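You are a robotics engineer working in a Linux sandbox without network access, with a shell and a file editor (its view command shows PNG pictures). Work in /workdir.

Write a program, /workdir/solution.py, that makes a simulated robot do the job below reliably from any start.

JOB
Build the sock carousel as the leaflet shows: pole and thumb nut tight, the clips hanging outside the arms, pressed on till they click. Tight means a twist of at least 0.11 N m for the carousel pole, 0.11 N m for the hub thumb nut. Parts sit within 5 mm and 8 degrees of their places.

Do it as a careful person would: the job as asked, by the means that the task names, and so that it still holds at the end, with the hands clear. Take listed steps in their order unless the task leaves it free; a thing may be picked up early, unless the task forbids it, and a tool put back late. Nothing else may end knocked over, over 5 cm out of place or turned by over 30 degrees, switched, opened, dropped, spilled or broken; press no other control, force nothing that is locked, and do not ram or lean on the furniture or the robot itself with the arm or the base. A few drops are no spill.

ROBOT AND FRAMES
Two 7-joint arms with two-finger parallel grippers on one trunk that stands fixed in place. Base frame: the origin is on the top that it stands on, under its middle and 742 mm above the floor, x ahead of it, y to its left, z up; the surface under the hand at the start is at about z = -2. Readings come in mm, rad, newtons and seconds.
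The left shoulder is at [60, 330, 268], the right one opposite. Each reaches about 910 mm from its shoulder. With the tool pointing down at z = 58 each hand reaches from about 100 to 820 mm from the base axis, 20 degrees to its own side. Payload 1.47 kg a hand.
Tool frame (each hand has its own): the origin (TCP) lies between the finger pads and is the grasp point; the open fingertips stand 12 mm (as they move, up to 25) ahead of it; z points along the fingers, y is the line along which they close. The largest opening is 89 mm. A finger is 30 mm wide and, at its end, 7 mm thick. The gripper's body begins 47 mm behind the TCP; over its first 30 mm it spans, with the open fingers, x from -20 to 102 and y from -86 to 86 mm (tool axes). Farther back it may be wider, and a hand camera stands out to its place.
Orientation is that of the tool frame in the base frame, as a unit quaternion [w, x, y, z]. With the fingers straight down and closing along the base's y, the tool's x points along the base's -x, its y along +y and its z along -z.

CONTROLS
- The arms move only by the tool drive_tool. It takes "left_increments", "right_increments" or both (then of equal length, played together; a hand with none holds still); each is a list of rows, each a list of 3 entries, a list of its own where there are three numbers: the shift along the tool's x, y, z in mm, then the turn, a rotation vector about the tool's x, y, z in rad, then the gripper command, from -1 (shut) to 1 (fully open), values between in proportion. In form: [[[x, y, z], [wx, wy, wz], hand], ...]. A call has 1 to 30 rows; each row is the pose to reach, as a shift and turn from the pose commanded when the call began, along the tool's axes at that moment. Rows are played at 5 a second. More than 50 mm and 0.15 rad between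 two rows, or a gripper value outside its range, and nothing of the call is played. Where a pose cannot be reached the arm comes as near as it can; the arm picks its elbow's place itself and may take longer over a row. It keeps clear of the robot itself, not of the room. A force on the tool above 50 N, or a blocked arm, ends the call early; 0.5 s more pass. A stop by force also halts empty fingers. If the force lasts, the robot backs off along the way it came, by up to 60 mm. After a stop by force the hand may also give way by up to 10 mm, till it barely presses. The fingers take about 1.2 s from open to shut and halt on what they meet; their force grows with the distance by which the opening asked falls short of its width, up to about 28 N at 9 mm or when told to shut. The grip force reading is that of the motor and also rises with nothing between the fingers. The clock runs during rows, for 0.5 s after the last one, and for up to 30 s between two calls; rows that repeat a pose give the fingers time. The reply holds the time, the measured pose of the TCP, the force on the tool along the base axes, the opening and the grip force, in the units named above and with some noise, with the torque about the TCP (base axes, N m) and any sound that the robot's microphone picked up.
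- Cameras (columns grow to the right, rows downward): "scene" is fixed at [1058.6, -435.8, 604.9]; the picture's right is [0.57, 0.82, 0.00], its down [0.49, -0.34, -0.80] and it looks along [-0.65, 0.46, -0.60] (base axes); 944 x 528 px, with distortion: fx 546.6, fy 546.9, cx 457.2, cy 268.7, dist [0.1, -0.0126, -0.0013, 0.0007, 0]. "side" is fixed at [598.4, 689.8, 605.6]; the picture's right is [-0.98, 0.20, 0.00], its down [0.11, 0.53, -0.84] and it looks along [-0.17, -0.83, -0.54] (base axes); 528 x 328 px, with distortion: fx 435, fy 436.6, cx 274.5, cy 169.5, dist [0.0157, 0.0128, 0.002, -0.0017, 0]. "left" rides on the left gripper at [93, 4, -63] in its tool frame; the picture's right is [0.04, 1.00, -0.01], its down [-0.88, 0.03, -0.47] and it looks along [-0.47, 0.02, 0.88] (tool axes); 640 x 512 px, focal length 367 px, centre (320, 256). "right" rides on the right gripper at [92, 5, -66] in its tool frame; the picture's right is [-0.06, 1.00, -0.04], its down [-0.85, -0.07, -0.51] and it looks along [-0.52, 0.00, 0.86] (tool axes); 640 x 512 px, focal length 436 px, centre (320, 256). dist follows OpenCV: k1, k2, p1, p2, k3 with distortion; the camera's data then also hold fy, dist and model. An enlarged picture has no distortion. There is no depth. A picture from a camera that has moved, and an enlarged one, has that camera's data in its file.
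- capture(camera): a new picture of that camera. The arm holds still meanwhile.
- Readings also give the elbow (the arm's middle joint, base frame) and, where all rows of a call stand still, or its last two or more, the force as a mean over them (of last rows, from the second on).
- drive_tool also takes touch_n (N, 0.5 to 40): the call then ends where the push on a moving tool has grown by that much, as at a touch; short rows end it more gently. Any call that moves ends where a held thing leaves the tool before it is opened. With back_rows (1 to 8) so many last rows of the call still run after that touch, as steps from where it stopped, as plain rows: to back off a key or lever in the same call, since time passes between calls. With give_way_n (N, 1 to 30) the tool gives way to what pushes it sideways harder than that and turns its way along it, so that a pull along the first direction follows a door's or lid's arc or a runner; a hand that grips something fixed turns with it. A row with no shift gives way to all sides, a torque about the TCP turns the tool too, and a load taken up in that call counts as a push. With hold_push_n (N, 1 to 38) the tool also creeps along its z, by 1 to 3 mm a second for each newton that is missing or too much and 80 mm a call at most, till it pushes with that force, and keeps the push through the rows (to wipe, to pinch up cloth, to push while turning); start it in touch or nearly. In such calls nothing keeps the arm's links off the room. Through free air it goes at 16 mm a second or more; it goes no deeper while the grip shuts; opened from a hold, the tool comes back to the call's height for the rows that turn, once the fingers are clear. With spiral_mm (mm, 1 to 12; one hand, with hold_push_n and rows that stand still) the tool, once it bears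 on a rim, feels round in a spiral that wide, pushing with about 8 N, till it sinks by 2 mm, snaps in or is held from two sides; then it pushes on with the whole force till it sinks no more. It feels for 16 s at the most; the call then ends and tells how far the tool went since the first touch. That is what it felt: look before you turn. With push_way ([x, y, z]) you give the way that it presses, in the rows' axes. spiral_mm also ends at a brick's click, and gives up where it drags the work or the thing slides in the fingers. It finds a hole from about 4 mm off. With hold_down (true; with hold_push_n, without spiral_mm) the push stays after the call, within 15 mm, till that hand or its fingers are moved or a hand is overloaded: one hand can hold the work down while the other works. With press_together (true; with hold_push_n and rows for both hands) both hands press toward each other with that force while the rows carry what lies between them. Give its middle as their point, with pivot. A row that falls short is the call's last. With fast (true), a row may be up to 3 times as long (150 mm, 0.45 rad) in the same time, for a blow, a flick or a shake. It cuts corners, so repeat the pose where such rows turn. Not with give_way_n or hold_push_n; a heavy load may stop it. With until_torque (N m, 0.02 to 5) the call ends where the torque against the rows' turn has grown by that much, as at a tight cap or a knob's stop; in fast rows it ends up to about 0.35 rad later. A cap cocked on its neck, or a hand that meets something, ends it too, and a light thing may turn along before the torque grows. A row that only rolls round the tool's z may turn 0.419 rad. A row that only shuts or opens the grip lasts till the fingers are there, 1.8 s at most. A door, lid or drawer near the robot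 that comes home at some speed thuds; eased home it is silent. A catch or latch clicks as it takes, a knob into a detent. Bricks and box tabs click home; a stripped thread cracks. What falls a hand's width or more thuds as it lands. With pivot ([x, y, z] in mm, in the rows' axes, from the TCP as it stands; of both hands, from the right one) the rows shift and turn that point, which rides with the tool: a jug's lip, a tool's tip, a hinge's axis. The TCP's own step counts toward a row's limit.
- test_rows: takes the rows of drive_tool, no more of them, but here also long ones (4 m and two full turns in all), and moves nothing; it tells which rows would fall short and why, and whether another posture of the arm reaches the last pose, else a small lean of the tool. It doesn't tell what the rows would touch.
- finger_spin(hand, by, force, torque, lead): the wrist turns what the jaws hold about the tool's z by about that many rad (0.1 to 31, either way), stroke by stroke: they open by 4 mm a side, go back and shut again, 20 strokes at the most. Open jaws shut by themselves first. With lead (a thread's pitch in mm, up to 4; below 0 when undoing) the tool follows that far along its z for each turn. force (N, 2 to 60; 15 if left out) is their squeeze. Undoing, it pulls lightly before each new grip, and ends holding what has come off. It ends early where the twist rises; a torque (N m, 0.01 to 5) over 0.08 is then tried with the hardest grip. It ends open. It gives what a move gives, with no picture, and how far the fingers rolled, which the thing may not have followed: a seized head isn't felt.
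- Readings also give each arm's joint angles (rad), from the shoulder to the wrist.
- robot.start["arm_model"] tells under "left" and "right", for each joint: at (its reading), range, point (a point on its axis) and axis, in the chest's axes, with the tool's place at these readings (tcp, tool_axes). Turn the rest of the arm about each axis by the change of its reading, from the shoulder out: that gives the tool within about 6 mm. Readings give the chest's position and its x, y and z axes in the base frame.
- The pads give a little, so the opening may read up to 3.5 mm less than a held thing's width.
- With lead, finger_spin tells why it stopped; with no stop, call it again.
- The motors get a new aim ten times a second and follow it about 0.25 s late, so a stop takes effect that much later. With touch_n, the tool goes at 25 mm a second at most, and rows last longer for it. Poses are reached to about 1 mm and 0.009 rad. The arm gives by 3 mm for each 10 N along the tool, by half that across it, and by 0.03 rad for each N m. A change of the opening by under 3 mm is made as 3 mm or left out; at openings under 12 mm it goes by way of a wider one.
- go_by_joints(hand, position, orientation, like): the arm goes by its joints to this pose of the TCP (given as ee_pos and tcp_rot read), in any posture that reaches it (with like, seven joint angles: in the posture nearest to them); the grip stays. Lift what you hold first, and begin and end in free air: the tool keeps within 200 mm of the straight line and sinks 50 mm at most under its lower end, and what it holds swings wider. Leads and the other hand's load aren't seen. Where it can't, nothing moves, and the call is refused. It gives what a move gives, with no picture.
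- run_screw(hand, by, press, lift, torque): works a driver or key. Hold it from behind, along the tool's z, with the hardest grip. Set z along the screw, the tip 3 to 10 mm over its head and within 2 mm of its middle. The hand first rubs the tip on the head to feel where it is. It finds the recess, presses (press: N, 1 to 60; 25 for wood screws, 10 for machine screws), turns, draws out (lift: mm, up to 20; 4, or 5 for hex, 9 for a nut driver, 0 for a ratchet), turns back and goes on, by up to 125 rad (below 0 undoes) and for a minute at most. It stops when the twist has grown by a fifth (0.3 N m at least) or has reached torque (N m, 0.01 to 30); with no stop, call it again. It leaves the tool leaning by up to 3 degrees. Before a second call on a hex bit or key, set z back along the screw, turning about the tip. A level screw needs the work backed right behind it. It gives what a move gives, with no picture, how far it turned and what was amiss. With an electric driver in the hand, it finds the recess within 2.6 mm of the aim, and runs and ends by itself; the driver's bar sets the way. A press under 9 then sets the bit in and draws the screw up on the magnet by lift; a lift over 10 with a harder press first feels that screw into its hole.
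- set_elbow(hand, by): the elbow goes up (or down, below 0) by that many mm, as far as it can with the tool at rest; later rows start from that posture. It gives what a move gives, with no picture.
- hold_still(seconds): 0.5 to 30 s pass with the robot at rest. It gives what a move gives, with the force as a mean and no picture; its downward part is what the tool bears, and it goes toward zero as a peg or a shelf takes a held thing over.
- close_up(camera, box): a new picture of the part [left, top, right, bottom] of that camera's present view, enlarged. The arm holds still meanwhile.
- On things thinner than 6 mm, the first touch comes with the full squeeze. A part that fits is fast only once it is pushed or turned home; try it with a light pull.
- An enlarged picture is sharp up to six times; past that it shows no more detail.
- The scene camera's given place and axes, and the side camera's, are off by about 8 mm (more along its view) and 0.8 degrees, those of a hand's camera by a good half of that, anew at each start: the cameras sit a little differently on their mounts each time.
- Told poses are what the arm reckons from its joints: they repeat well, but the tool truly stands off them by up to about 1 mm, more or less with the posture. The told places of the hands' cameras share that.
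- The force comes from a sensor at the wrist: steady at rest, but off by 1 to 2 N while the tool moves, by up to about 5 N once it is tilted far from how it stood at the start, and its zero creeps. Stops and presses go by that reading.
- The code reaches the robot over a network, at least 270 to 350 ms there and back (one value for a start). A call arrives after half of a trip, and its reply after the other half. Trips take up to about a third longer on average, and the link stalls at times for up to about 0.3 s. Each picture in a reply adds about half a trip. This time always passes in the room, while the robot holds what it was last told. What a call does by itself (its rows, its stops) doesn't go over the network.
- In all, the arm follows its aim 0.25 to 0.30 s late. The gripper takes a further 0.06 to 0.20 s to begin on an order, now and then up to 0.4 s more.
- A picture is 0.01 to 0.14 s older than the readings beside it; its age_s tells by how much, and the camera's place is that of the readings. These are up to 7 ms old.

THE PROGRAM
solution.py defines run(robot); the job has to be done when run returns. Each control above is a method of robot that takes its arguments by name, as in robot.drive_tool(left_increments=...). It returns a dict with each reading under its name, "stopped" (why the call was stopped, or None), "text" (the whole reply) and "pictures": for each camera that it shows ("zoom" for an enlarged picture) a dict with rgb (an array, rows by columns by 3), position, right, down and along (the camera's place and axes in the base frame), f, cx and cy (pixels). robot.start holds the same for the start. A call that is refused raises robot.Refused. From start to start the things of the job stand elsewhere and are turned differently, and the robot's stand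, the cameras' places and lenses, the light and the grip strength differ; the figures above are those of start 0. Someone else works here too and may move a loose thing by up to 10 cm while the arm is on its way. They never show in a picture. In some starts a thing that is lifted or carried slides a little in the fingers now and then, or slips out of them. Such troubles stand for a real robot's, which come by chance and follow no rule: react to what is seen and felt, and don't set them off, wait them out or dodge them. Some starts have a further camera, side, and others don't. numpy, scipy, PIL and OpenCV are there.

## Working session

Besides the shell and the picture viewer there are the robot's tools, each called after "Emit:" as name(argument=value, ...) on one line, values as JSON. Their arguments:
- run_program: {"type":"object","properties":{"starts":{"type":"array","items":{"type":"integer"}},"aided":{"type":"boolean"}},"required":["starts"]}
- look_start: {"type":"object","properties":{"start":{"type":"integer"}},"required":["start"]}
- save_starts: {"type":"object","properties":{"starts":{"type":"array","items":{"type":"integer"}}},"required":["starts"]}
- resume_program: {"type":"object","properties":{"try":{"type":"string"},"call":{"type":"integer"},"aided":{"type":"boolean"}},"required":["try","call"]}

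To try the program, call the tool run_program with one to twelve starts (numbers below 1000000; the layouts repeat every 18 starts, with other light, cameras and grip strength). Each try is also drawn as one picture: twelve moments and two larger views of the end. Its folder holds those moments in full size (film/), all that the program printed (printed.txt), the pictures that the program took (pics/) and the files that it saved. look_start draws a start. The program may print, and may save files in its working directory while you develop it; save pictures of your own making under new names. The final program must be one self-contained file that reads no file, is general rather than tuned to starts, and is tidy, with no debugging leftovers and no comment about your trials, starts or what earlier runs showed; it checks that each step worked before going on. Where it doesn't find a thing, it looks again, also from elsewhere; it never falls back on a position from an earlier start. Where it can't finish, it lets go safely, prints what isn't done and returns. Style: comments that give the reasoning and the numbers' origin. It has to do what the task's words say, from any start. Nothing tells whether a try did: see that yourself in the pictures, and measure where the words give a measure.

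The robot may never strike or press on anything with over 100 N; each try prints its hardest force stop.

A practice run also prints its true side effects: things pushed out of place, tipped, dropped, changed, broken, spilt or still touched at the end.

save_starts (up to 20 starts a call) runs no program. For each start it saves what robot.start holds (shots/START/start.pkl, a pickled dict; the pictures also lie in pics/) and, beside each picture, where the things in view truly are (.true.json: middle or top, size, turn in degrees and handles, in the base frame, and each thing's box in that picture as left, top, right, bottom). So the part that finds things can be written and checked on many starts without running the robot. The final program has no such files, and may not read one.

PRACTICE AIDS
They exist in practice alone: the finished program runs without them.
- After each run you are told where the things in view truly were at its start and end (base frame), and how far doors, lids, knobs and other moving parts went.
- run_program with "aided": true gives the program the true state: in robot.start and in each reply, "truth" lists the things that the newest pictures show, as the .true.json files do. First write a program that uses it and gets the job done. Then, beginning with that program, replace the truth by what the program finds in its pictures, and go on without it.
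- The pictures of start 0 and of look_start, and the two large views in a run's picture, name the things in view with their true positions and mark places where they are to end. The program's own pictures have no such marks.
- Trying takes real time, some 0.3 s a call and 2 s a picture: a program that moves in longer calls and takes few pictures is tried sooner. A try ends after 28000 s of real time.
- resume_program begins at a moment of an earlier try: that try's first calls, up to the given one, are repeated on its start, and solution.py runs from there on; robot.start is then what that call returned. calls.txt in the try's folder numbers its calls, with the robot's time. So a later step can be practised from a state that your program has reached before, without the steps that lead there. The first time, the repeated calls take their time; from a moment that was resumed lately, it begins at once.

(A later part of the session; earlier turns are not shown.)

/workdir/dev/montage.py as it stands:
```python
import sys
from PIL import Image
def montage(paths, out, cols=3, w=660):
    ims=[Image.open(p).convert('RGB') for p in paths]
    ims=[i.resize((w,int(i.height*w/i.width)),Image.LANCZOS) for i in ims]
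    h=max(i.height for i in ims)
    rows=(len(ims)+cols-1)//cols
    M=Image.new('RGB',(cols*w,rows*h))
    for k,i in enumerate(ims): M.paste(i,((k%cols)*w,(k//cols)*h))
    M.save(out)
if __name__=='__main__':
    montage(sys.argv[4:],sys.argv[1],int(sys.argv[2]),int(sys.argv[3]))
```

View /workdir/dev/m1.png

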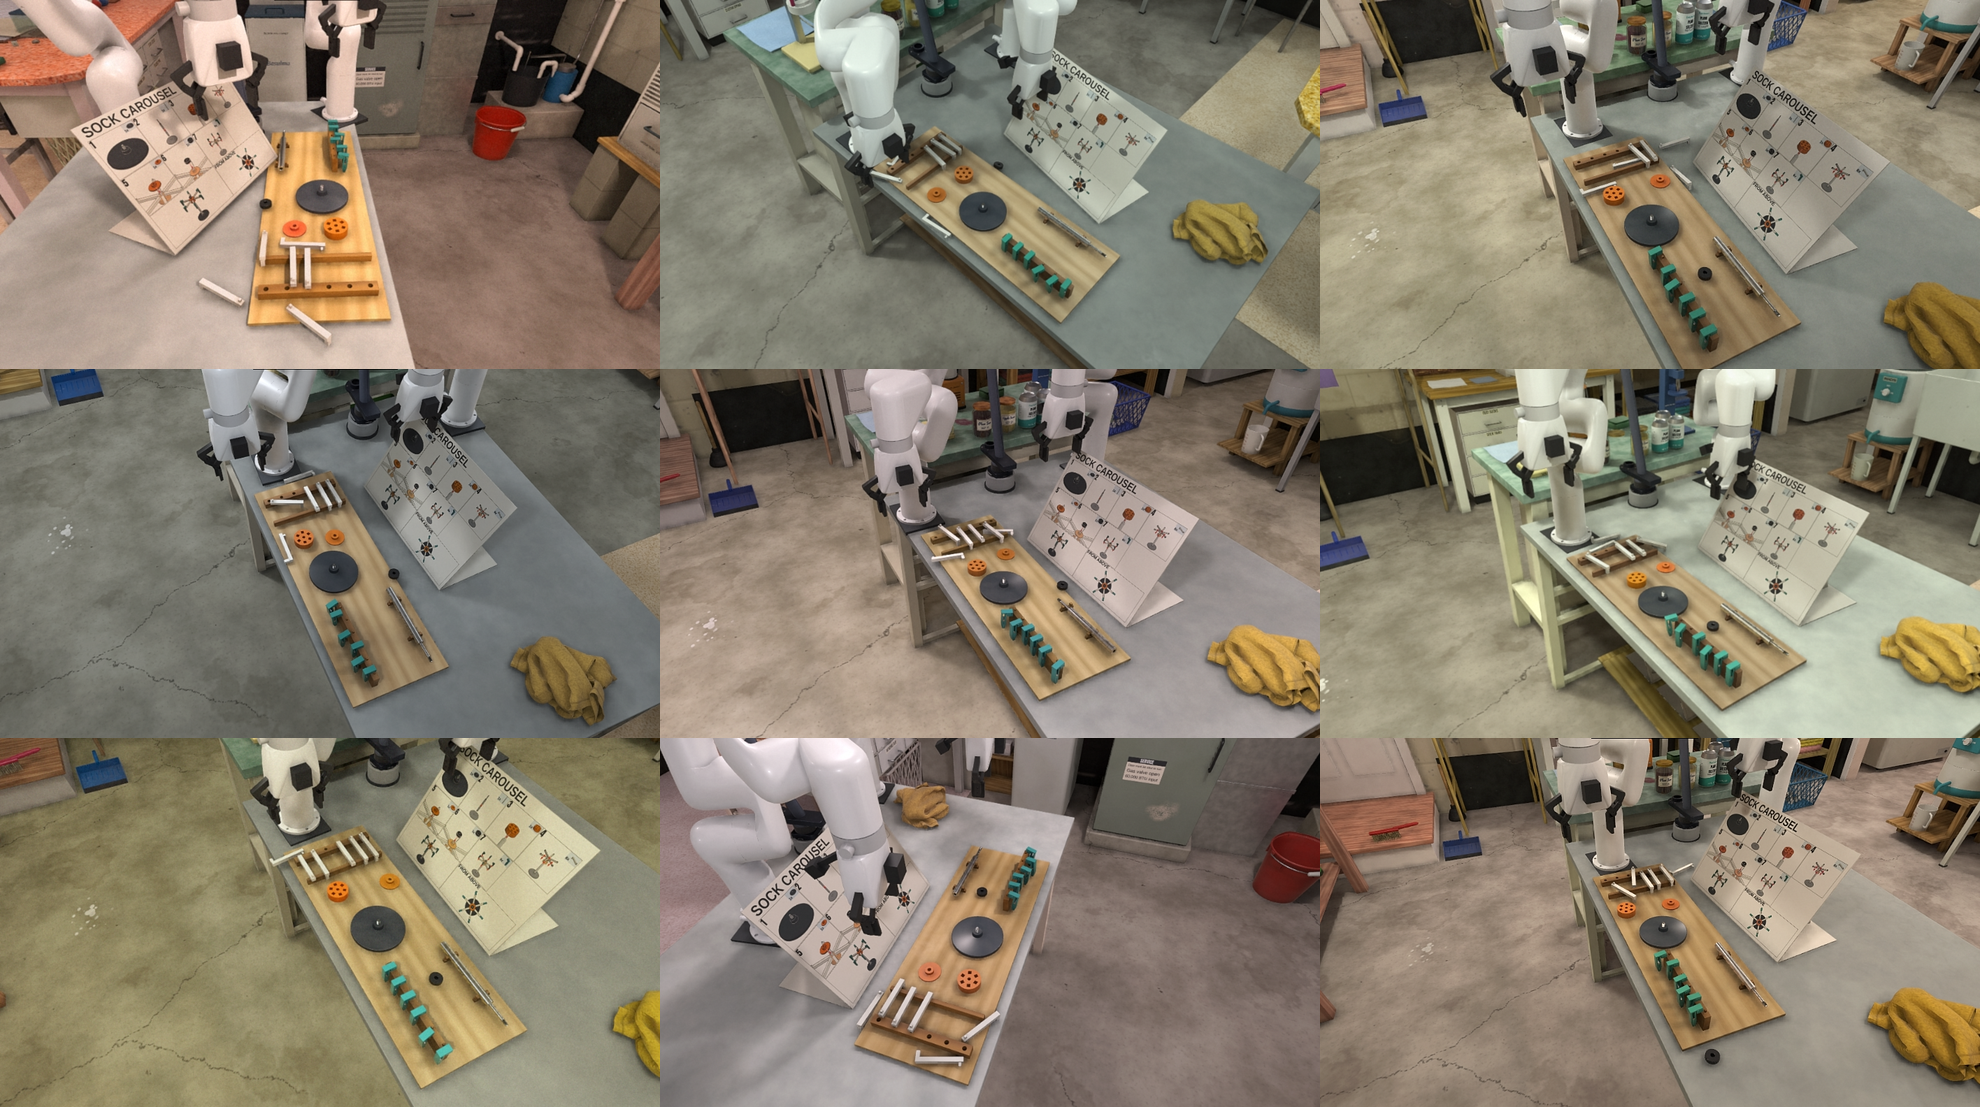

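View /workdir/dev/m2.png

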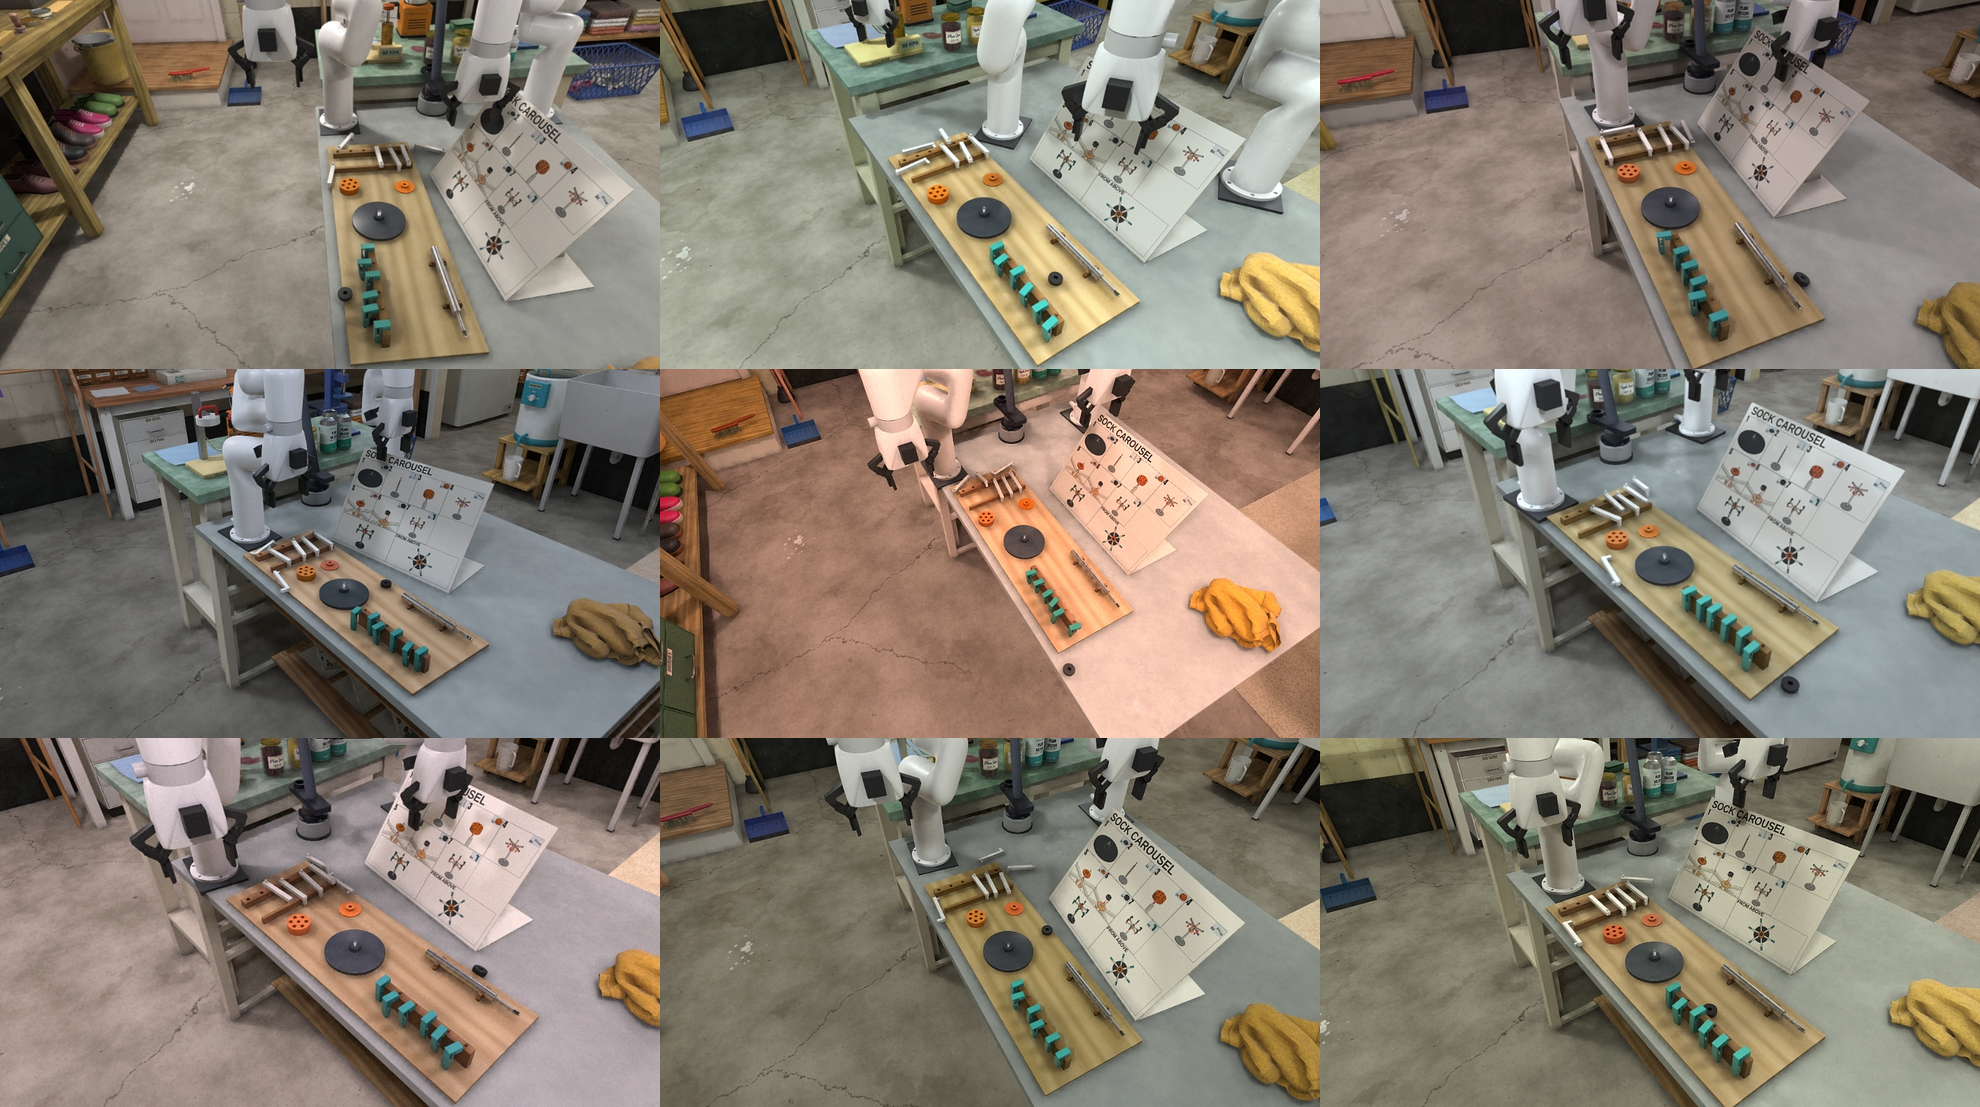

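```bash
cd /workdir && cat > dev/truths.py <<'E'
import json,glob,pickle
def truth(s):
    th={}
    for f in sorted(glob.glob(f'/workdir/shots/{s}/pics/*.true.json')):
        for t in json.load(open(f))['things']:
            th[(t['name'],tuple(t.get('centre',t.get('top',[0]))))]=t
    return list(th.values())
if __name__=='__main__':
  for s in range(18):
    T=truth(s)
    d=pickle.load(open(f'shots/{s}/start.pkl','rb'))
    print('--',s,'f',d['pictures']['left']['f'],d['pictures']['right']['f'],d['pictures']['left']['rgb'].shape, d['left_ee_pos'],d['right_ee_pos'])
    for n in sorted(set(t['name'] for t in T)):
        L=[t for t in T if t['name']==n]
        if n=='sock clip' and s>2: 
            print('  ',n,L[0]['size'],' '.join(f"y{t['yaw']:.0f}t{t['tilt']}" for t in L)); continue
        print('  ',n[-5:],[int(x) for x in L[0]['size']],' '.join(f"{[int(x) for x in t['centre']]}y{t['yaw']:.0f}t{t['tilt']}".replace(' ','') for t in L))
E
python3 dev/truths.py
```

```text
-- 0 f 367.4 436.3 (512, 640, 3) [373.4, 117.6, 343.5] [417.2, -201.2, 303.3]
   m hub [55, 55, 20] [549,-47,18]y-86t0
   l arm [97, 12, 32] [711,-226,12]y-165t2 [545,-132,14]y53t90 [561,-324,7]y29t9 [618,-166,27]y-32t0 [598,-188,27]y-30t0 [510,-207,20]y150t13
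    pole [18, 18, 217] [185,26,25]y-122t90
   cover [55, 55, 12] [489,-119,14]y-138t0
   b nut [29, 29, 15] [380,-134,16]y55t0
    clip [29, 14, 56] [362,113,37]y46t5 [327,136,36]y58t1 [284,145,38]y58t1 [266,171,37]y55t5 [221,184,38]y58t1 [190,204,38]y58t1
-- 1 f 370.4 380.7 (512, 640, 3) [456.4, -76.1, 244.2] [406.1, -496.7, 292.8]
   m hub [53, 53, 19] [362,-226,14]y-77t0
   l arm [94, 11, 31] [210,-386,8]y26t2 [433,-395,0]y8t90 [168,-305,10]y111t90 [258,-242,23]y174t0 [250,-202,23]y-176t0 [249,-174,23]y179t0
    pole [17, 17, 213] [703,-170,20]y91t90
   cover [53, 53, 11] [356,-327,10]y125t0
   b nut [29, 29, 14] [403,-123,3]y165t22
    clip [29, 13, 54] [614,-321,33]y-89t1 [650,-321,33]y-89t1 [686,-320,33]y-89t1 [725,-332,32]y-109t5 [766,-331,32]y-101t5 [795,-318,33]y-87t0
-- 2 f 396.3 446.0 (512, 640, 3) [389.5, -44.5, 335.0] [414.8, -522.7, 336.0]
   m hub [54, 54, 19] [406,-392,19]y-126t0
   l arm [96, 12, 32] [357,-412,15]y87t90 [418,-196,8]y178t9 [281,-128,8]y-103t9 [305,-294,15]y-97t90 [299,-260,29]y-175t0 [297,-228,29]y-3t0
    pole [17, 17, 216] [762,-264,26]y87t90
   cover [54, 54, 12] [408,-255,15]y-14t0
   b nut [29, 29, 15] [717,-332,17]y152t0
    clip [29, 14, 55] [645,-411,39]y-90t3 [697,-412,39]y-93t1 [732,-423,38]y-84t7 [770,-416,39]y-93t1 [807,-418,39]y-93t1 [844,-420,39]y-93t1
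-- 3 f 371.9 428.9 (512, 640, 3) [388.3, -50.8, 317.6] [371.7, -480.8, 316.7]
   m hub [55, 55, 20] [394,-343,11]y173t0
   l arm [98, 12, 33] [150,-277,-1]y-85t113 [256,-349,19]y-109t5 [403,-403,7]y-179t90 [269,-276,21]y3t0 [266,-236,21]y-177t0 [265,-205,21]y-176t0
    pole [18, 18, 221] [740,-179,18]y93t90
   cover [55, 55, 12] [412,-255,7]y64t0
   b nut [30, 30, 15] [587,-150,9]y-91t0
   sock clip [30.0, 14.0, 56.0] y-74t8 y-89t6 y-78t4 y-87t1 y-80t5 y-86t2
-- 4 f 431.4 454.5 (512, 640, 3) [391.2, -29.3, 299.1] [377.1, -450.7, 247.4]
   m hub [52, 52, 19] [404,-275,12]y55t0
   l arm [92, 11, 31] [324,-329,8]y-102t90 [236,-290,21]y-164t4 [269,-253,21]y-178t0 [267,-215,21]y3t0 [279,-164,21]y-170t0 [272,-145,8]y-116t90
    pole [17, 17, 207] [710,-136,17]y-70t93
   cover [52, 52, 11] [375,-171,8]y140t0
   b nut [28, 28, 14] [567,-105,10]y166t0
   sock clip [28.0, 13.0, 53.0] y-111t1 y-86t1 y-88t1 y-88t1 y-88t1 y-73t1
-- 5 f 392.6 391.2 (512, 640, 3) [457.7, -66.1, 226.1] [359.2, -530.1, 331.4]
   m hub [52, 52, 19] [402,-331,17]y1t0
   l arm [92, 11, 31] [276,-373,26]y-173t0 [200,-303,14]y-85t90 [148,-259,10]y74t175 [279,-280,26]y-4t0 [282,-243,26]y-4t0 [280,-183,20]y-141t13
    pole [17, 17, 208] [731,-244,24]y86t90
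   cover [52, 52, 11] [393,-222,14]y-162t0
   b nut [28, 28, 14] [662,-304,15]y54t0
   sock clip [28.0, 13.0, 53.0] y-112t7 y-73t5 y-94t1 y-80t5 y-94t1 y-94t1
-- 6 f 396.0 387.0 (512, 640, 3) [387.7, -55.4, 285.9] [307.3, -421.7, 255.8]
   m hub [53, 53, 19] [366,-366,13]y-7t0
   l arm [94, 11, 31] [263,-402,22]y-2t0 [265,-364,22]y178t0 [187,-423,9]y93t90 [268,-289,22]y-2t0 [270,-251,22]y178t0 [273,-220,22]y178t0
    pole [17, 17, 211] [727,-242,20]y88t90
   cover [53, 53, 11] [397,-231,9]y-75t0
   b nut [28, 28, 14] [682,-301,11]y-58t0
   sock clip [28.0, 13.0, 54.0] y-92t1 y-92t1 y-92t1 y-92t1 y-82t6 y-91t1
-- 7 f 461.8 373.2 (512, 640, 3) [539.4, -4.7, 264.7] [437.8, -467.4, 270.2]
   m hub [54, 54, 19] [582,-429,14]y37t0
   l arm [95, 12, 32] [627,-533,8]y-132t2 [557,-613,10]y9t90 [382,-529,3]y81t9 [497,-527,23]y-102t0 [459,-521,23]y-100t0 [426,-504,23]y-101t0
    pole [17, 17, 215] [510,-59,20]y170t90
   cover [54, 54, 12] [484,-413,10]y139t0
   b nut [29, 29, 14] [562,-136,11]y56t0
   sock clip [29.0, 14.0, 55.0] y-16t7 y-10t1 y-10t1 y-19t6 y-25t3 y-23t7
-- 8 f 370.5 390.9 (512, 640, 3) [388.1, -51.2, 315.5] [405.6, -496.8, 303.8]
   m hub [52, 52, 19] [358,-399,18]y94t0
   l arm [93, 11, 31] [281,-375,27]y-156t4 [212,-137,4]y103t90 [226,-318,26]y158t3 [259,-289,27]y176t0 [253,-261,27]y175t0 [252,-217,27]y176t0
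    pole [17, 17, 209] [701,-259,25]y86t90
   cover [52, 52, 11] [378,-267,14]y-109t0
   b nut [28, 28, 14] [848,-428,5]y164t0
   sock clip [28.0, 13.0, 53.0] y-91t5 y-94t1 y-91t7 y-89t6 y-94t1 y-94t6
-- 9 f 432.3 462.7 (512, 640, 3) [460.1, -47.6, 225.7] [423.5, -482.2, 316.5]
   m hub [53, 53, 19] [427,-324,16]y103t0
   l arm [94, 11, 31] [367,-368,10]y170t2 [209,-318,10]y-32t2 [257,-70,5]y74t9 [314,-231,25]y1t0 [318,-188,25]y-171t0 [312,-155,25]y2t0
    pole [17, 17, 211] [768,-156,23]y91t90
   cover [53, 53, 11] [430,-178,13]y158t0
   b nut [28, 28, 14] [761,-360,14]y123t0
   sock clip [28.0, 13.0, 54.0] y-89t1 y-98t7 y-89t1 y-84t6 y-79t2 y-89t1
-- 10 f 396.6 381.4 (512, 640, 3) [462.7, 2.4, 310.6] [80.8, -730.0, 216.4]
   m hub [54, 54, 19] [417,-365,13]y68t0
   l arm [95, 11, 32] [190,-462,16]y43t10 [264,-507,9]y-41t90 [342,-483,9]y-29t90 [268,-407,22]y-125t0 [242,-370,22]y42t3 [198,-351,22]y-124t0
    pole [17, 17, 213] [479,7,20]y145t90
   cover [54, 54, 11] [300,-265,9]y177t0
   b nut [29, 29, 14] [545,-27,11]y-124t0
   sock clip [29.0, 13.0, 55.0] y-35t1 y-27t7 y-35t1 y-19t7 y-37t7 y-26t5
-- 11 f 374.5 452.8 (512, 640, 3) [461.6, -34.0, 256.4] [371.1, -467.0, 332.3]
   m hub [55, 55, 20] [354,-402,16]y-1t0
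   l arm [97, 12, 32] [165,-357,16]y-108t9 [251,-421,26]y175t0 [242,-177,5]y-9t9 [257,-315,26]y174t0 [262,-259,26]y172t0 [272,-221,26]y-179t0
    pole [18, 18, 217] [730,-271,23]y86t90
   cover [55, 55, 12] [385,-260,12]y-111t0
   b nut [29, 29, 15] [781,-224,6]y-53t26
   sock clip [29.0, 14.0, 56.0] y-110t5 y-94t1 y-94t1 y-92t0 y-104t5 y-94t1
-- 12 f 455.3 406.0 (512, 640, 3) [388.1, -51.0, 291.1] [408.1, -439.6, 283.7]
   m hub [53, 53, 19] [370,-359,15]y-44t0
   l arm [94, 11, 31] [260,-367,24]y-178t0 [348,-432,11]y165t90 [176,-361,11]y107t90 [267,-301,24]y162t0 [274,-264,24]y169t0 [272,-212,24]y176t0
    pole [17, 17, 212] [726,-258,21]y86t90
   cover [53, 53, 11] [374,-275,11]y84t0
   b nut [28, 28, 14] [550,-235,12]y128t0
   sock clip [28.0, 13.0, 54.0] y-79t2 y-94t1 y-99t6 y-94t1 y-79t6 y-94t1
-- 13 f 400.7 442.8 (512, 640, 3) [462.6, -8.1, 345.0] [383.1, -513.4, 297.8]
   m hub [54, 54, 19] [372,-313,15]y-60t0
   l arm [96, 12, 32] [193,-238,17]y177t20 [177,-313,9]y-62t2 [178,-140,11]y104t90 [278,-215,24]y169t0 [277,-179,24]y171t0 [272,-142,24]y173t0
    pole [17, 17, 215] [731,-146,21]y90t90
   cover [54, 54, 12] [374,-157,11]y83t0
   b nut [29, 29, 14] [905,-359,2]y-109t0
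   sock clip [29.0, 14.0, 55.0] y-101t7 y-97t6 y-88t7 y-72t6 y-90t4 y-101t2
-- 14 f 376.6 426.3 (512, 640, 3) [388.7, -47.8, 309.9] [402.7, -513.0, 328.5]
   m hub [54, 54, 19] [358,-320,10]y164t0
   l arm [96, 12, 32] [199,-85,-1]y160t9 [428,-400,7]y-20t90 [267,-277,20]y-171t0 [237,-223,19]y169t3 [264,-199,20]y173t0 [251,-155,19]y175t3
    pole [17, 17, 216] [730,-228,17]y83t90
   cover [54, 54, 12] [379,-233,7]y117t0
   b nut [29, 29, 15] [865,-383,-3]y111t0
   sock clip [29.0, 14.0, 55.0] y-109t5 y-100t0 y-97t1 y-97t1 y-97t1 y-94t0
-- 15 f 423.1 380.7 (512, 640, 3) [458.4, 64.8, 246.3] [474.3, -424.4, 299.4]
   m hub [56, 56, 20] [389,-232,14]y123t0
   l arm [98, 12, 33] [263,-231,23]y-161t3 [292,-67,10]y14t90 [172,-73,3]y-171t9 [276,-195,24]y-165t0 [267,-141,24]y-173t0 [252,-100,24]y12t0
    pole [18, 18, 221] [720,-4,21]y103t90
   cover [56, 56, 12] [391,-95,10]y-10t0
   b nut [30, 30, 15] [699,44,3]y-54t25
   sock clip [30.0, 14.0, 57.0] y-77t1 y-86t0 y-84t6 y-77t1 y-75t7 y-91t2
-- 16 f 367.8 442.1 (512, 640, 3) [462.1, 25.4, 344.1] [387.3, -469.9, 355.3]
   m hub [53, 53, 19] [395,-293,15]y-82t0
   l arm [93, 11, 31] [320,-380,12]y-178t90 [136,-153,1]y-80t90 [234,-87,5]y84t9 [285,-241,24]y-174t0 [289,-210,24]y178t0 [302,-171,24]y-7t3
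    pole [17, 17, 210] [728,-128,22]y96t90
   cover [53, 53, 11] [391,-178,12]y99t0
   b nut [28, 28, 14] [504,-132,13]y-76t0
   sock clip [28.0, 13.0, 54.0] y-84t1 y-94t5 y-84t1 y-88t6 y-84t2 y-84t1
-- 17 f 404.0 412.3 (512, 640, 3) [462.5, -2.5, 321.9] [312.7, -456.0, 266.8]
   m hub [56, 56, 20] [379,-344,19]y-86t0
   l arm [99, 12, 33] [312,-423,15]y-3t90 [187,-147,12]y-137t4 [261,-319,28]y0t0 [271,-274,28]y178t0 [261,-239,28]y-180t0 [261,-199,28]y-180t0
    pole [18, 18, 222] [740,-209,26]y90t90
   cover [56, 56, 12] [375,-227,15]y137t0
   b nut [30, 30, 15] [703,-316,16]y-38t0
   sock clip [30.0, 14.0, 57.0] y-90t1 y-81t5 y-90t1 y-78t6 y-86t6 y-90t1
```

```bash
cd /workdir && cat > solution.py <<'E'
def run(robot):
    print([a for a in dir(robot) if not a.startswith('_')])
    print(robot.start.get('truth'))
    for box in ([520,30,800,310],[540,40,660,160],[630,70,750,190],[690,100,800,210],[520,110,640,230],[600,130,720,250],[590,190,710,310]):
        r=robot.close_up(camera='scene',box=box)
    print(r['text']); print({k:v for k,v in r['pictures']['zoom'].items() if k!='rgb'}, r['pictures']['zoom']['rgb'].shape)
    print(r.keys())
E
```

```text
(no output)
```

Emit:
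run_program(starts=[15], aided=true)

```text
start 15: the program ran to its end; ended at 4 s after 7 calls; force stops 0; side effects: none; picture: runs/003_start15/film.png
truly, at the start (base frame, mm): arm hub middle [389.0, -232.0, 14.0], turned 123.0 degrees; hub cover middle [391.0, -95.0, 10.0], turned -10.0 degrees; carousel arm middle [263.0, -231.0, 23.0], turned -161.0 degrees; carousel arm middle [292.0, -67.0, 10.0], turned 14.0 degrees; carousel arm middle [172.0, -73.0, 3.0], turned -171.0 degrees; carousel arm middle [276.0, -195.0, 24.0], turned -165.0 degrees; carousel arm middle [267.0, -141.0, 24.0], turned -173.0 degrees; carousel arm middle [252.0, -100.0, 24.0], turned 12.0 degrees; carousel pole middle [720.0, -4.0, 21.0], turned 103.0 degrees; hub thumb nut middle [699.0, 44.0, 3.0], turned -54.0 degrees; sock clip middle [661.0, -177.0, 34.0], turned -77.0 degrees; sock clip middle [699.0, -186.0, 33.0], turned -86.0 degrees; sock clip middle [734.0, -171.0, 33.0], turned -84.0 degrees; sock clip middle [772.0, -152.0, 34.0], turned -77.0 degrees; sock clip middle [805.0, -153.0, 33.0], turned -75.0 degrees; sock clip middle [840.0, -155.0, 32.0], turned -91.0 degrees
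truly, at the end (base frame, mm): arm hub middle [389.0, -232.0, 14.0], turned 123.0 degrees; hub cover middle [391.0, -95.0, 10.0], turned -10.0 degrees; carousel arm middle [263.0, -231.0, 23.0], turned -161.0 degrees; carousel arm middle [292.0, -67.0, 10.0], turned 14.0 degrees; carousel arm middle [172.0, -73.0, 3.0], turned -171.0 degrees; carousel arm middle [276.0, -195.0, 24.0], turned -165.0 degrees; carousel arm middle [267.0, -141.0, 24.0], turned -173.0 degrees; carousel arm middle [252.0, -100.0, 24.0], turned 12.0 degrees; carousel pole middle [720.0, -4.0, 21.0], turned 103.0 degrees; hub thumb nut middle [699.0, 44.0, 3.0], turned -54.0 degrees; sock clip middle [661.0, -177.0, 34.0], turned -77.0 degrees; sock clip middle [699.0, -186.0, 33.0], turned -86.0 degrees; sock clip middle [734.0, -171.0, 33.0], turned -84.0 degrees; sock clip middle [772.0, -152.0, 34.0], turned -77.0 degrees; sock clip middle [805.0, -153.0, 33.0], turned -75.0 degrees; sock clip middle [840.0, -155.0, 32.0], turned -91.0 degrees
tilt': 0, 'foot_top_z': [4.0, 24.0]}, {'name': 'hub cover', 'centre': [391.0, -95.0, 10.0], 'size': [56.0, 56.0, 12.0], 'yaw': -10.0, 'tilt': 0, 'foot_top_z': [4.0, 16.0]}, {'name': 'carousel arm', 'centre': [263.0, -231.0, 23.0], 'size': [98.0, 12.0, 33.0], 'yaw': -161.0, 'tilt': 3, 'foot_top_z': [4.0, 41.0]}, {'name': 'carousel arm', 'centre': [292.0, -67.0, 10.0], 'size': [98.0, 12.0, 33.0], 'yaw': 14.0, 'tilt': 90, 'foot_top_z': [4.0, 16.0]}, {'name': 'carousel arm', 'centre': [172.0, -73.0, 3.0], 'size': [98.0, 12.0, 33.0], 'yaw': -171.0, 'tilt': 9, 'foot_top_z': [-21.0, 27.0]}, {'name': 'carousel arm', 'centre': [276.0, -195.0, 24.0], 'size': [98.0, 12.0, 33.0], 'yaw': -165.0, 'tilt': 0, 'foot_top_z': [7.0, 40.0]}, {'name': 'carousel arm', 'centre':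 [267.0, -141.0, 24.0], 'size': [98.0, 12.0, 33.0], 'yaw': -173.0, 'tilt': 0, 'foot_top_z': [7.0, 40.0]}, {'name': 'carousel arm', 'centre': [252.0, -100.0, 24.0], 'size': [98.0, 12.0, 33.0], 'yaw': 12.0, 'tilt': 0, 'foot_top_z': [7.0, 40.0]}, {'name': 'carousel pole', 'centre': [720.0, -4.0, 21.0], 'size': [18.0, 18.0, 221.0], 'yaw': 103.0, 'tilt': 90, 'foot_top_z': [11.0, 31.0]}, {'name': 'hub thumb nut', 'centre': [699.0, 44.0, 3.0], 'size': [30.0, 30.0, 15.0], 'yaw': -54.0, 'tilt': 25, 'foot_top_z': [-12.0, 18.0]}, {'name': 'sock clip', 'centre': [661.0, -177.0, 34.0], 'size': [30.0, 14.0, 57.0], 'yaw': -77.0, 'tilt': 1, 'foot_top_z': [6.0, 63.0]}, {'name': 'sock clip', 'centre': [699.0, -186.0, 33.0], 'size': [30.0, 14.0, 57.0], 'yaw': -86.0, 'tilt': 0, 'foot_top_z': [4.0, 61.0]}, {'name': 'sock clip', 'centre': [734.0, -171.0, 33.0], 'size': [30.0, 14.0, 57.0], 'yaw': -84.0, 'tilt': 6, 'foot_top_z': [4.0, 63.0]}, {'name': 'sock clip', 'centre': [772.0, -152.0, 34.0], 'size': [30.0, 14.0, 57.0], 'yaw': -77.0, 'tilt': 1, 'foot_top_z': [6.0, 63.0]}, {'name': 'sock clip', 'centre': [805.0, -153.0, 33.0], 'size': [30.0, 14.0, 57.0], 'yaw': -75.0, 'tilt': 7, 'foot_top_z': [4.0, 63.0]}, {'name': 'sock clip', 'centre': [840.0, -155.0, 32.0], 'size': [30.0, 14.0, 57.0], 'yaw': -91.0, 'tilt': 2, 'foot_top_z': [3.0, 61.0]}]
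4.36 times; it has an f, cx and cy of its own
{'position': array([1116. , -522.4,  726.7]), 'right': array([0.4875, 0.8731, 0.    ]), 'down': array([ 0.5851, -0.3266, -0.7423]), 'along': array([-0.6481,  0.3618, -0.6701]), 'f': 2808.2, 'cx': -208.5, 'cy': 330.4, 'age_s': 0.024} (523, 944, 3)
dict_keys(['stopped', 'text', '4.36 times; it has an f, cx and cy of its own', 'truth', 'pictures'])
```

```bash
cd /workdir && ls -R runs/003_start15 | head -40; head -c 600 runs/003_start15/printed.txt; cat runs/003_start15/calls.txt; python3 dev/montage.py dev/m1.png 2 944 runs/003_start15/pics/00[2-7]*.png
```

```text
runs/003_start15:
calls.txt
film
film.png
pics
printed.txt
solution.py

runs/003_start15/film:
00_0s.png
01_0s.png
02_0s.png
03_0s.png
04_0s.png
05_0s.png
06_4s.png
07_4s.png
08_4s.png
09_4s.png
10_4s.png
11_4s.png

runs/003_start15/pics:
000_left.json
000_left.png
000_right.json
000_right.png
000_scene.json
000_scene.png
000_side.json
000_side.png
001_zoom.json
001_zoom.png
002_zoom.json
002_zoom.png
003_zoom.json
003_zoom.png
004_zoom.json
004_zoom.png
005_zoom.json
['Refused', 'start']
[{'name': 'arm hub', 'centre': [389.0, -232.0, 14.0], 'size': [56.0, 56.0, 20.0], 'yaw': 123.0, 'tilt': 0, 'foot_top_z': [4.0, 24.0]}, {'name': 'hub cover', 'centre': [391.0, -95.0, 10.0], 'size': [56.0, 56.0, 12.0], 'yaw': -10.0, 'tilt': 0, 'foot_top_z': [4.0, 16.0]}, {'name': 'carousel arm', 'centre': [263.0, -231.0, 23.0], 'size': [98.0, 12.0, 33.0], 'yaw': -161.0, 'tilt': 3, 'foot_top_z': [4.0, 41.0]}, {'name': 'carousel arm', 'centre': [292.0, -67.0, 10.0], 'size': [98.0, 12.0, 33.0], 'yaw': 14.0, 'tilt': 90, 'foot_top_z': [4.0, 16.0]}, {'name': 'carousel arm', 'centr1 0.2 s close_up
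2 0.7 s close_up
3 1.2 s close_up
4 1.7 s close_up
5 2.2 s close_up
6 2.7 s close_up
7 3.2 s close_up
```

View /workdir/dev/m1.png

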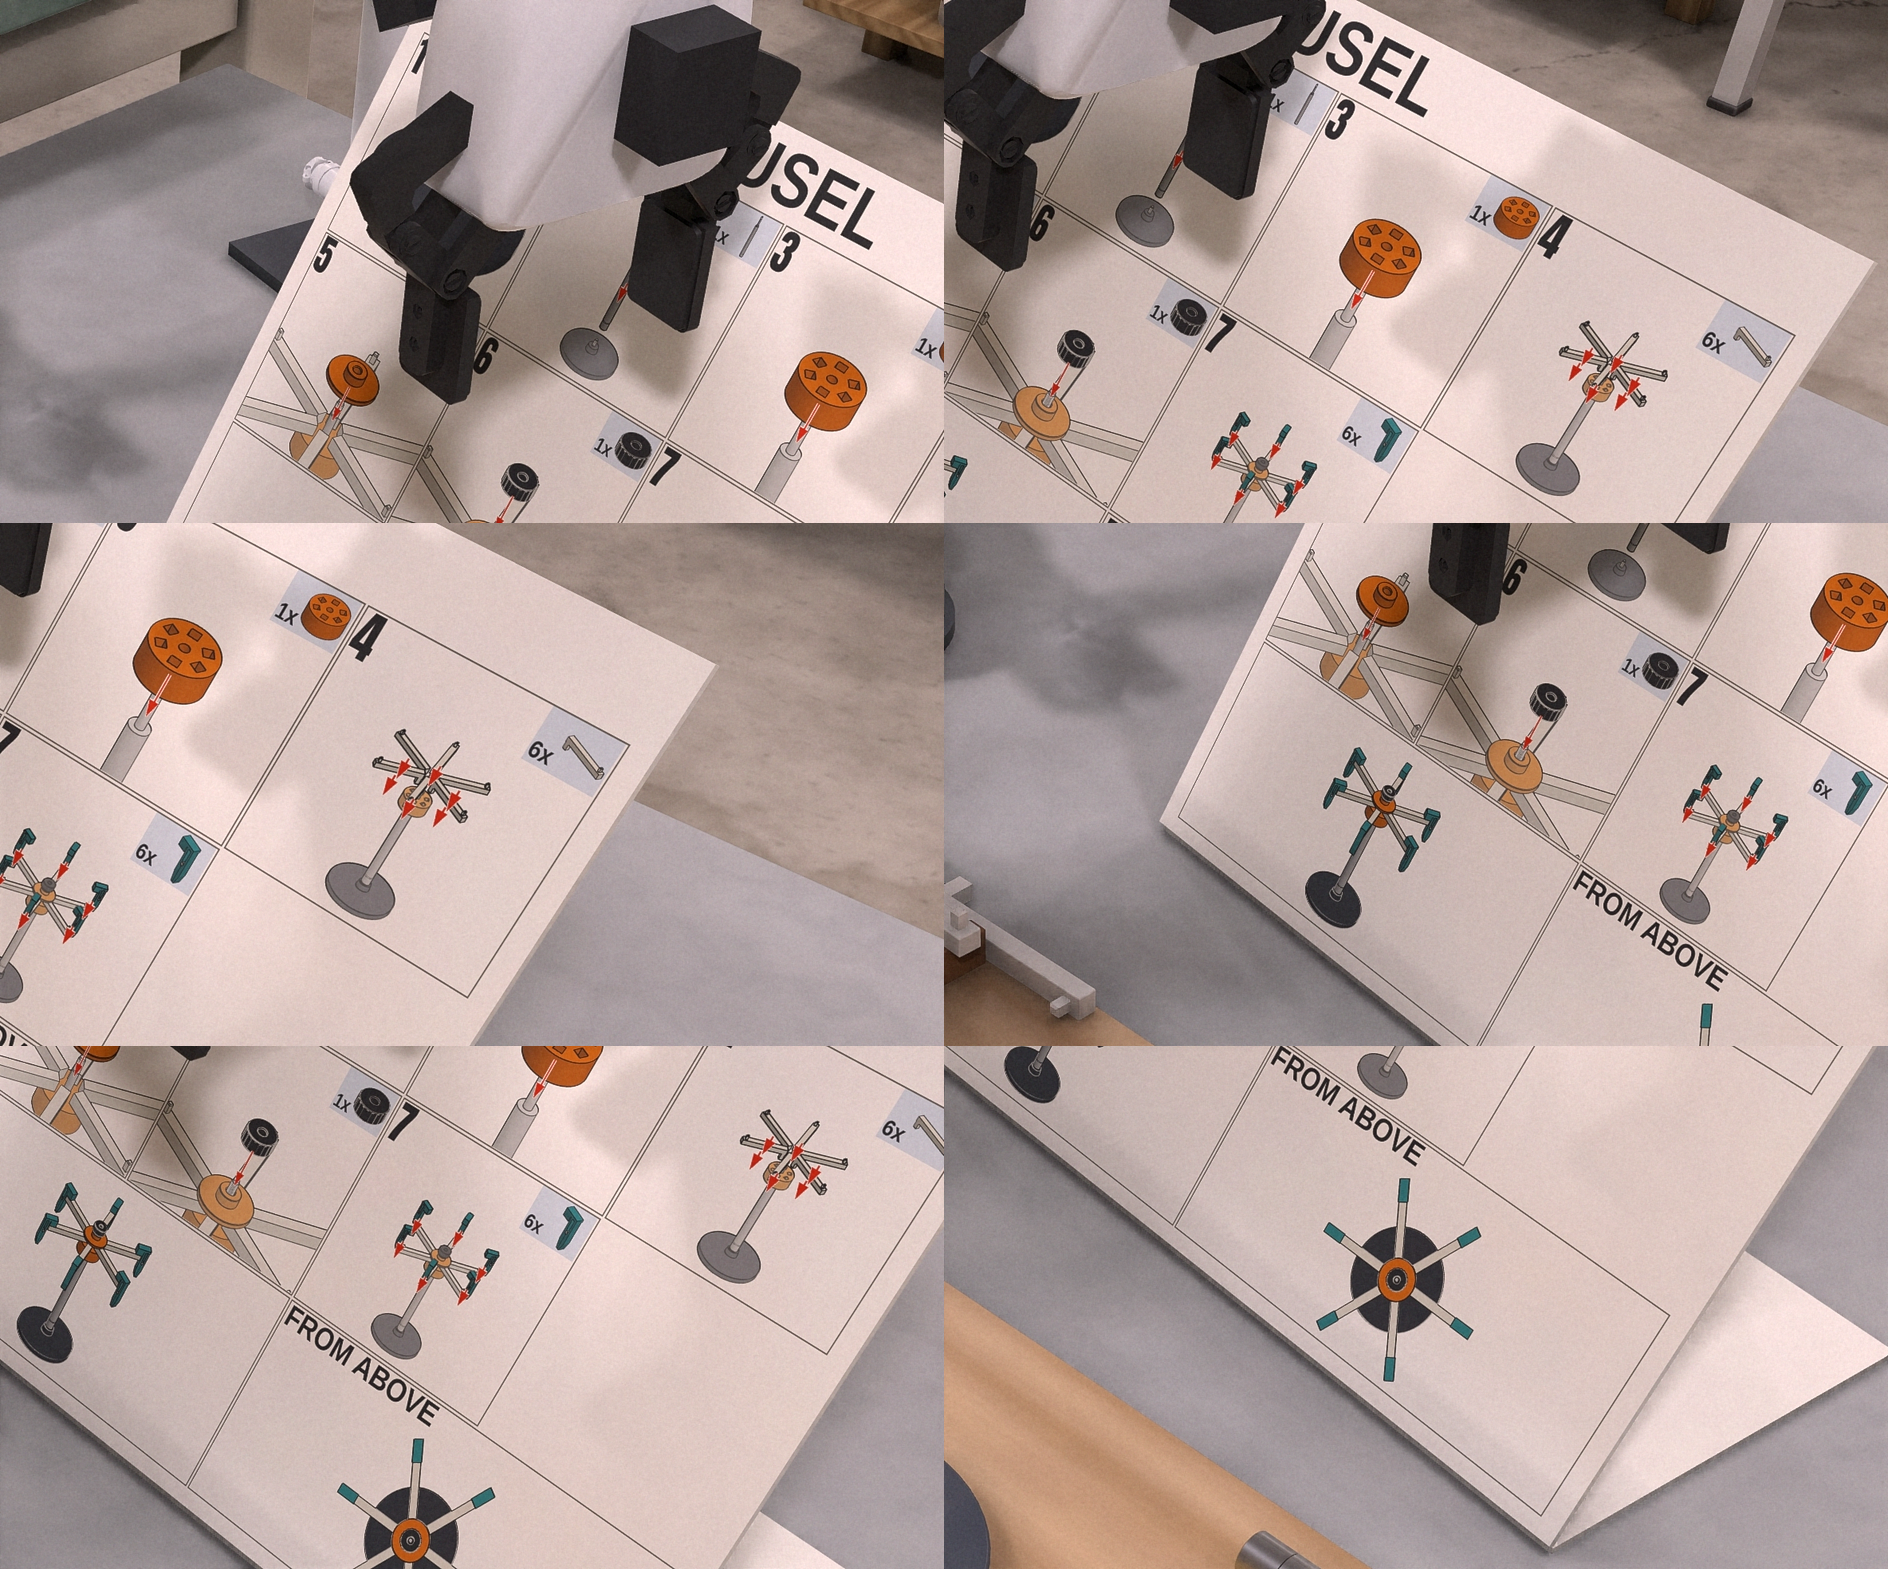

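```bash
cd /workdir && cat > solution.py <<'E'
import numpy as np, cv2
def proj(p,X):
    d=np.array(X,float)-p['position']; x=d@p['right']/(d@p['along']); y=d@p['down']/(d@p['along'])
    k=p.get('dist',[0,0])
    r2=x*x+y*y; s=1+k[0]*r2+k[1]*r2*r2
    return p['cx']+p['f']*x*s,p['cy']+p['f']*y*s
def run(robot):
    P=robot.start['pictures']
    for cam,w,h in (('scene',157,88),('side',100,62)):
      for X in ([270,-200,20],[260,-100,20],[390,-160,15],[520,-130,15],[640,-20,20],[800,15,20],[700,-177,34],[800,-155,34]):
        u,v=proj(P[cam],X)
        try: robot.close_up(camera=cam,box=[int(u-w/2),int(v-h/2),int(u+w/2),int(v+h/2)])
        except Exception as e: print(e)
E
```

```text
(no output)
```

Emit:
run_program(starts=[15], aided=true)

```text
start 15: the program ran to its end; ended at 8 s after 16 calls; force stops 0; side effects: none; picture: runs/004_start15/film.png
truly, at the start (base frame, mm): arm hub middle [389.0, -232.0, 14.0], turned 123.0 degrees; hub cover middle [391.0, -95.0, 10.0], turned -10.0 degrees; carousel arm middle [263.0, -231.0, 23.0], turned -161.0 degrees; carousel arm middle [292.0, -67.0, 10.0], turned 14.0 degrees; carousel arm middle [172.0, -73.0, 3.0], turned -171.0 degrees; carousel arm middle [276.0, -195.0, 24.0], turned -165.0 degrees; carousel arm middle [267.0, -141.0, 24.0], turned -173.0 degrees; carousel arm middle [252.0, -100.0, 24.0], turned 12.0 degrees; carousel pole middle [720.0, -4.0, 21.0], turned 103.0 degrees; hub thumb nut middle [699.0, 44.0, 3.0], turned -54.0 degrees; sock clip middle [661.0, -177.0, 34.0], turned -77.0 degrees; sock clip middle [699.0, -186.0, 33.0], turned -86.0 degrees; sock clip middle [734.0, -171.0, 33.0], turned -84.0 degrees; sock clip middle [772.0, -152.0, 34.0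], turned -77.0 degrees; sock clip middle [805.0, -153.0, 33.0], turned -75.0 degrees; sock clip middle [840.0, -155.0, 32.0], turned -91.0 degrees
truly, at the end (base frame, mm): arm hub middle [389.0, -232.0, 14.0], turned 123.0 degrees; hub cover middle [391.0, -95.0, 10.0], turned -10.0 degrees; carousel arm middle [263.0, -231.0, 23.0], turned -161.0 degrees; carousel arm middle [292.0, -67.0, 10.0], turned 14.0 degrees; carousel arm middle [172.0, -73.0, 3.0], turned -171.0 degrees; carousel arm middle [276.0, -195.0, 24.0], turned -165.0 degrees; carousel arm middle [267.0, -141.0, 24.0], turned -173.0 degrees; carousel arm middle [252.0, -100.0, 24.0], turned 12.0 degrees; carousel pole middle [720.0, -4.0, 21.0], turned 103.0 degrees; hub thumb nut middle [699.0, 44.0, 3.0], turned -54.0 degrees; sock clip middle [661.0, -177.0, 34.0], turned -77.0 degrees; sock clip middle [699.0, -186.0, 33.0], turned -86.0 degrees; sock clip middle [734.0, -171.0, 33.0], turned -84.0 degrees; sock clip middle [772.0, -152.0, 34.0], turned -77.0 degrees; sock clip middle [805.0, -153.0, 33.0], turned -75.0 degrees; sock clip middle [840.0, -155.0, 32.0], turned -91.0 degrees
```

```bash
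cd /workdir && python3 dev/montage.py dev/m1.png 2 944 runs/004_start15/pics/00[1-8]*.png;  python3 dev/montage.py dev/m2.png 3 600 runs/004_start15/pics/009*.png runs/004_start15/pics/01*.png
```

```text
(no output)
```

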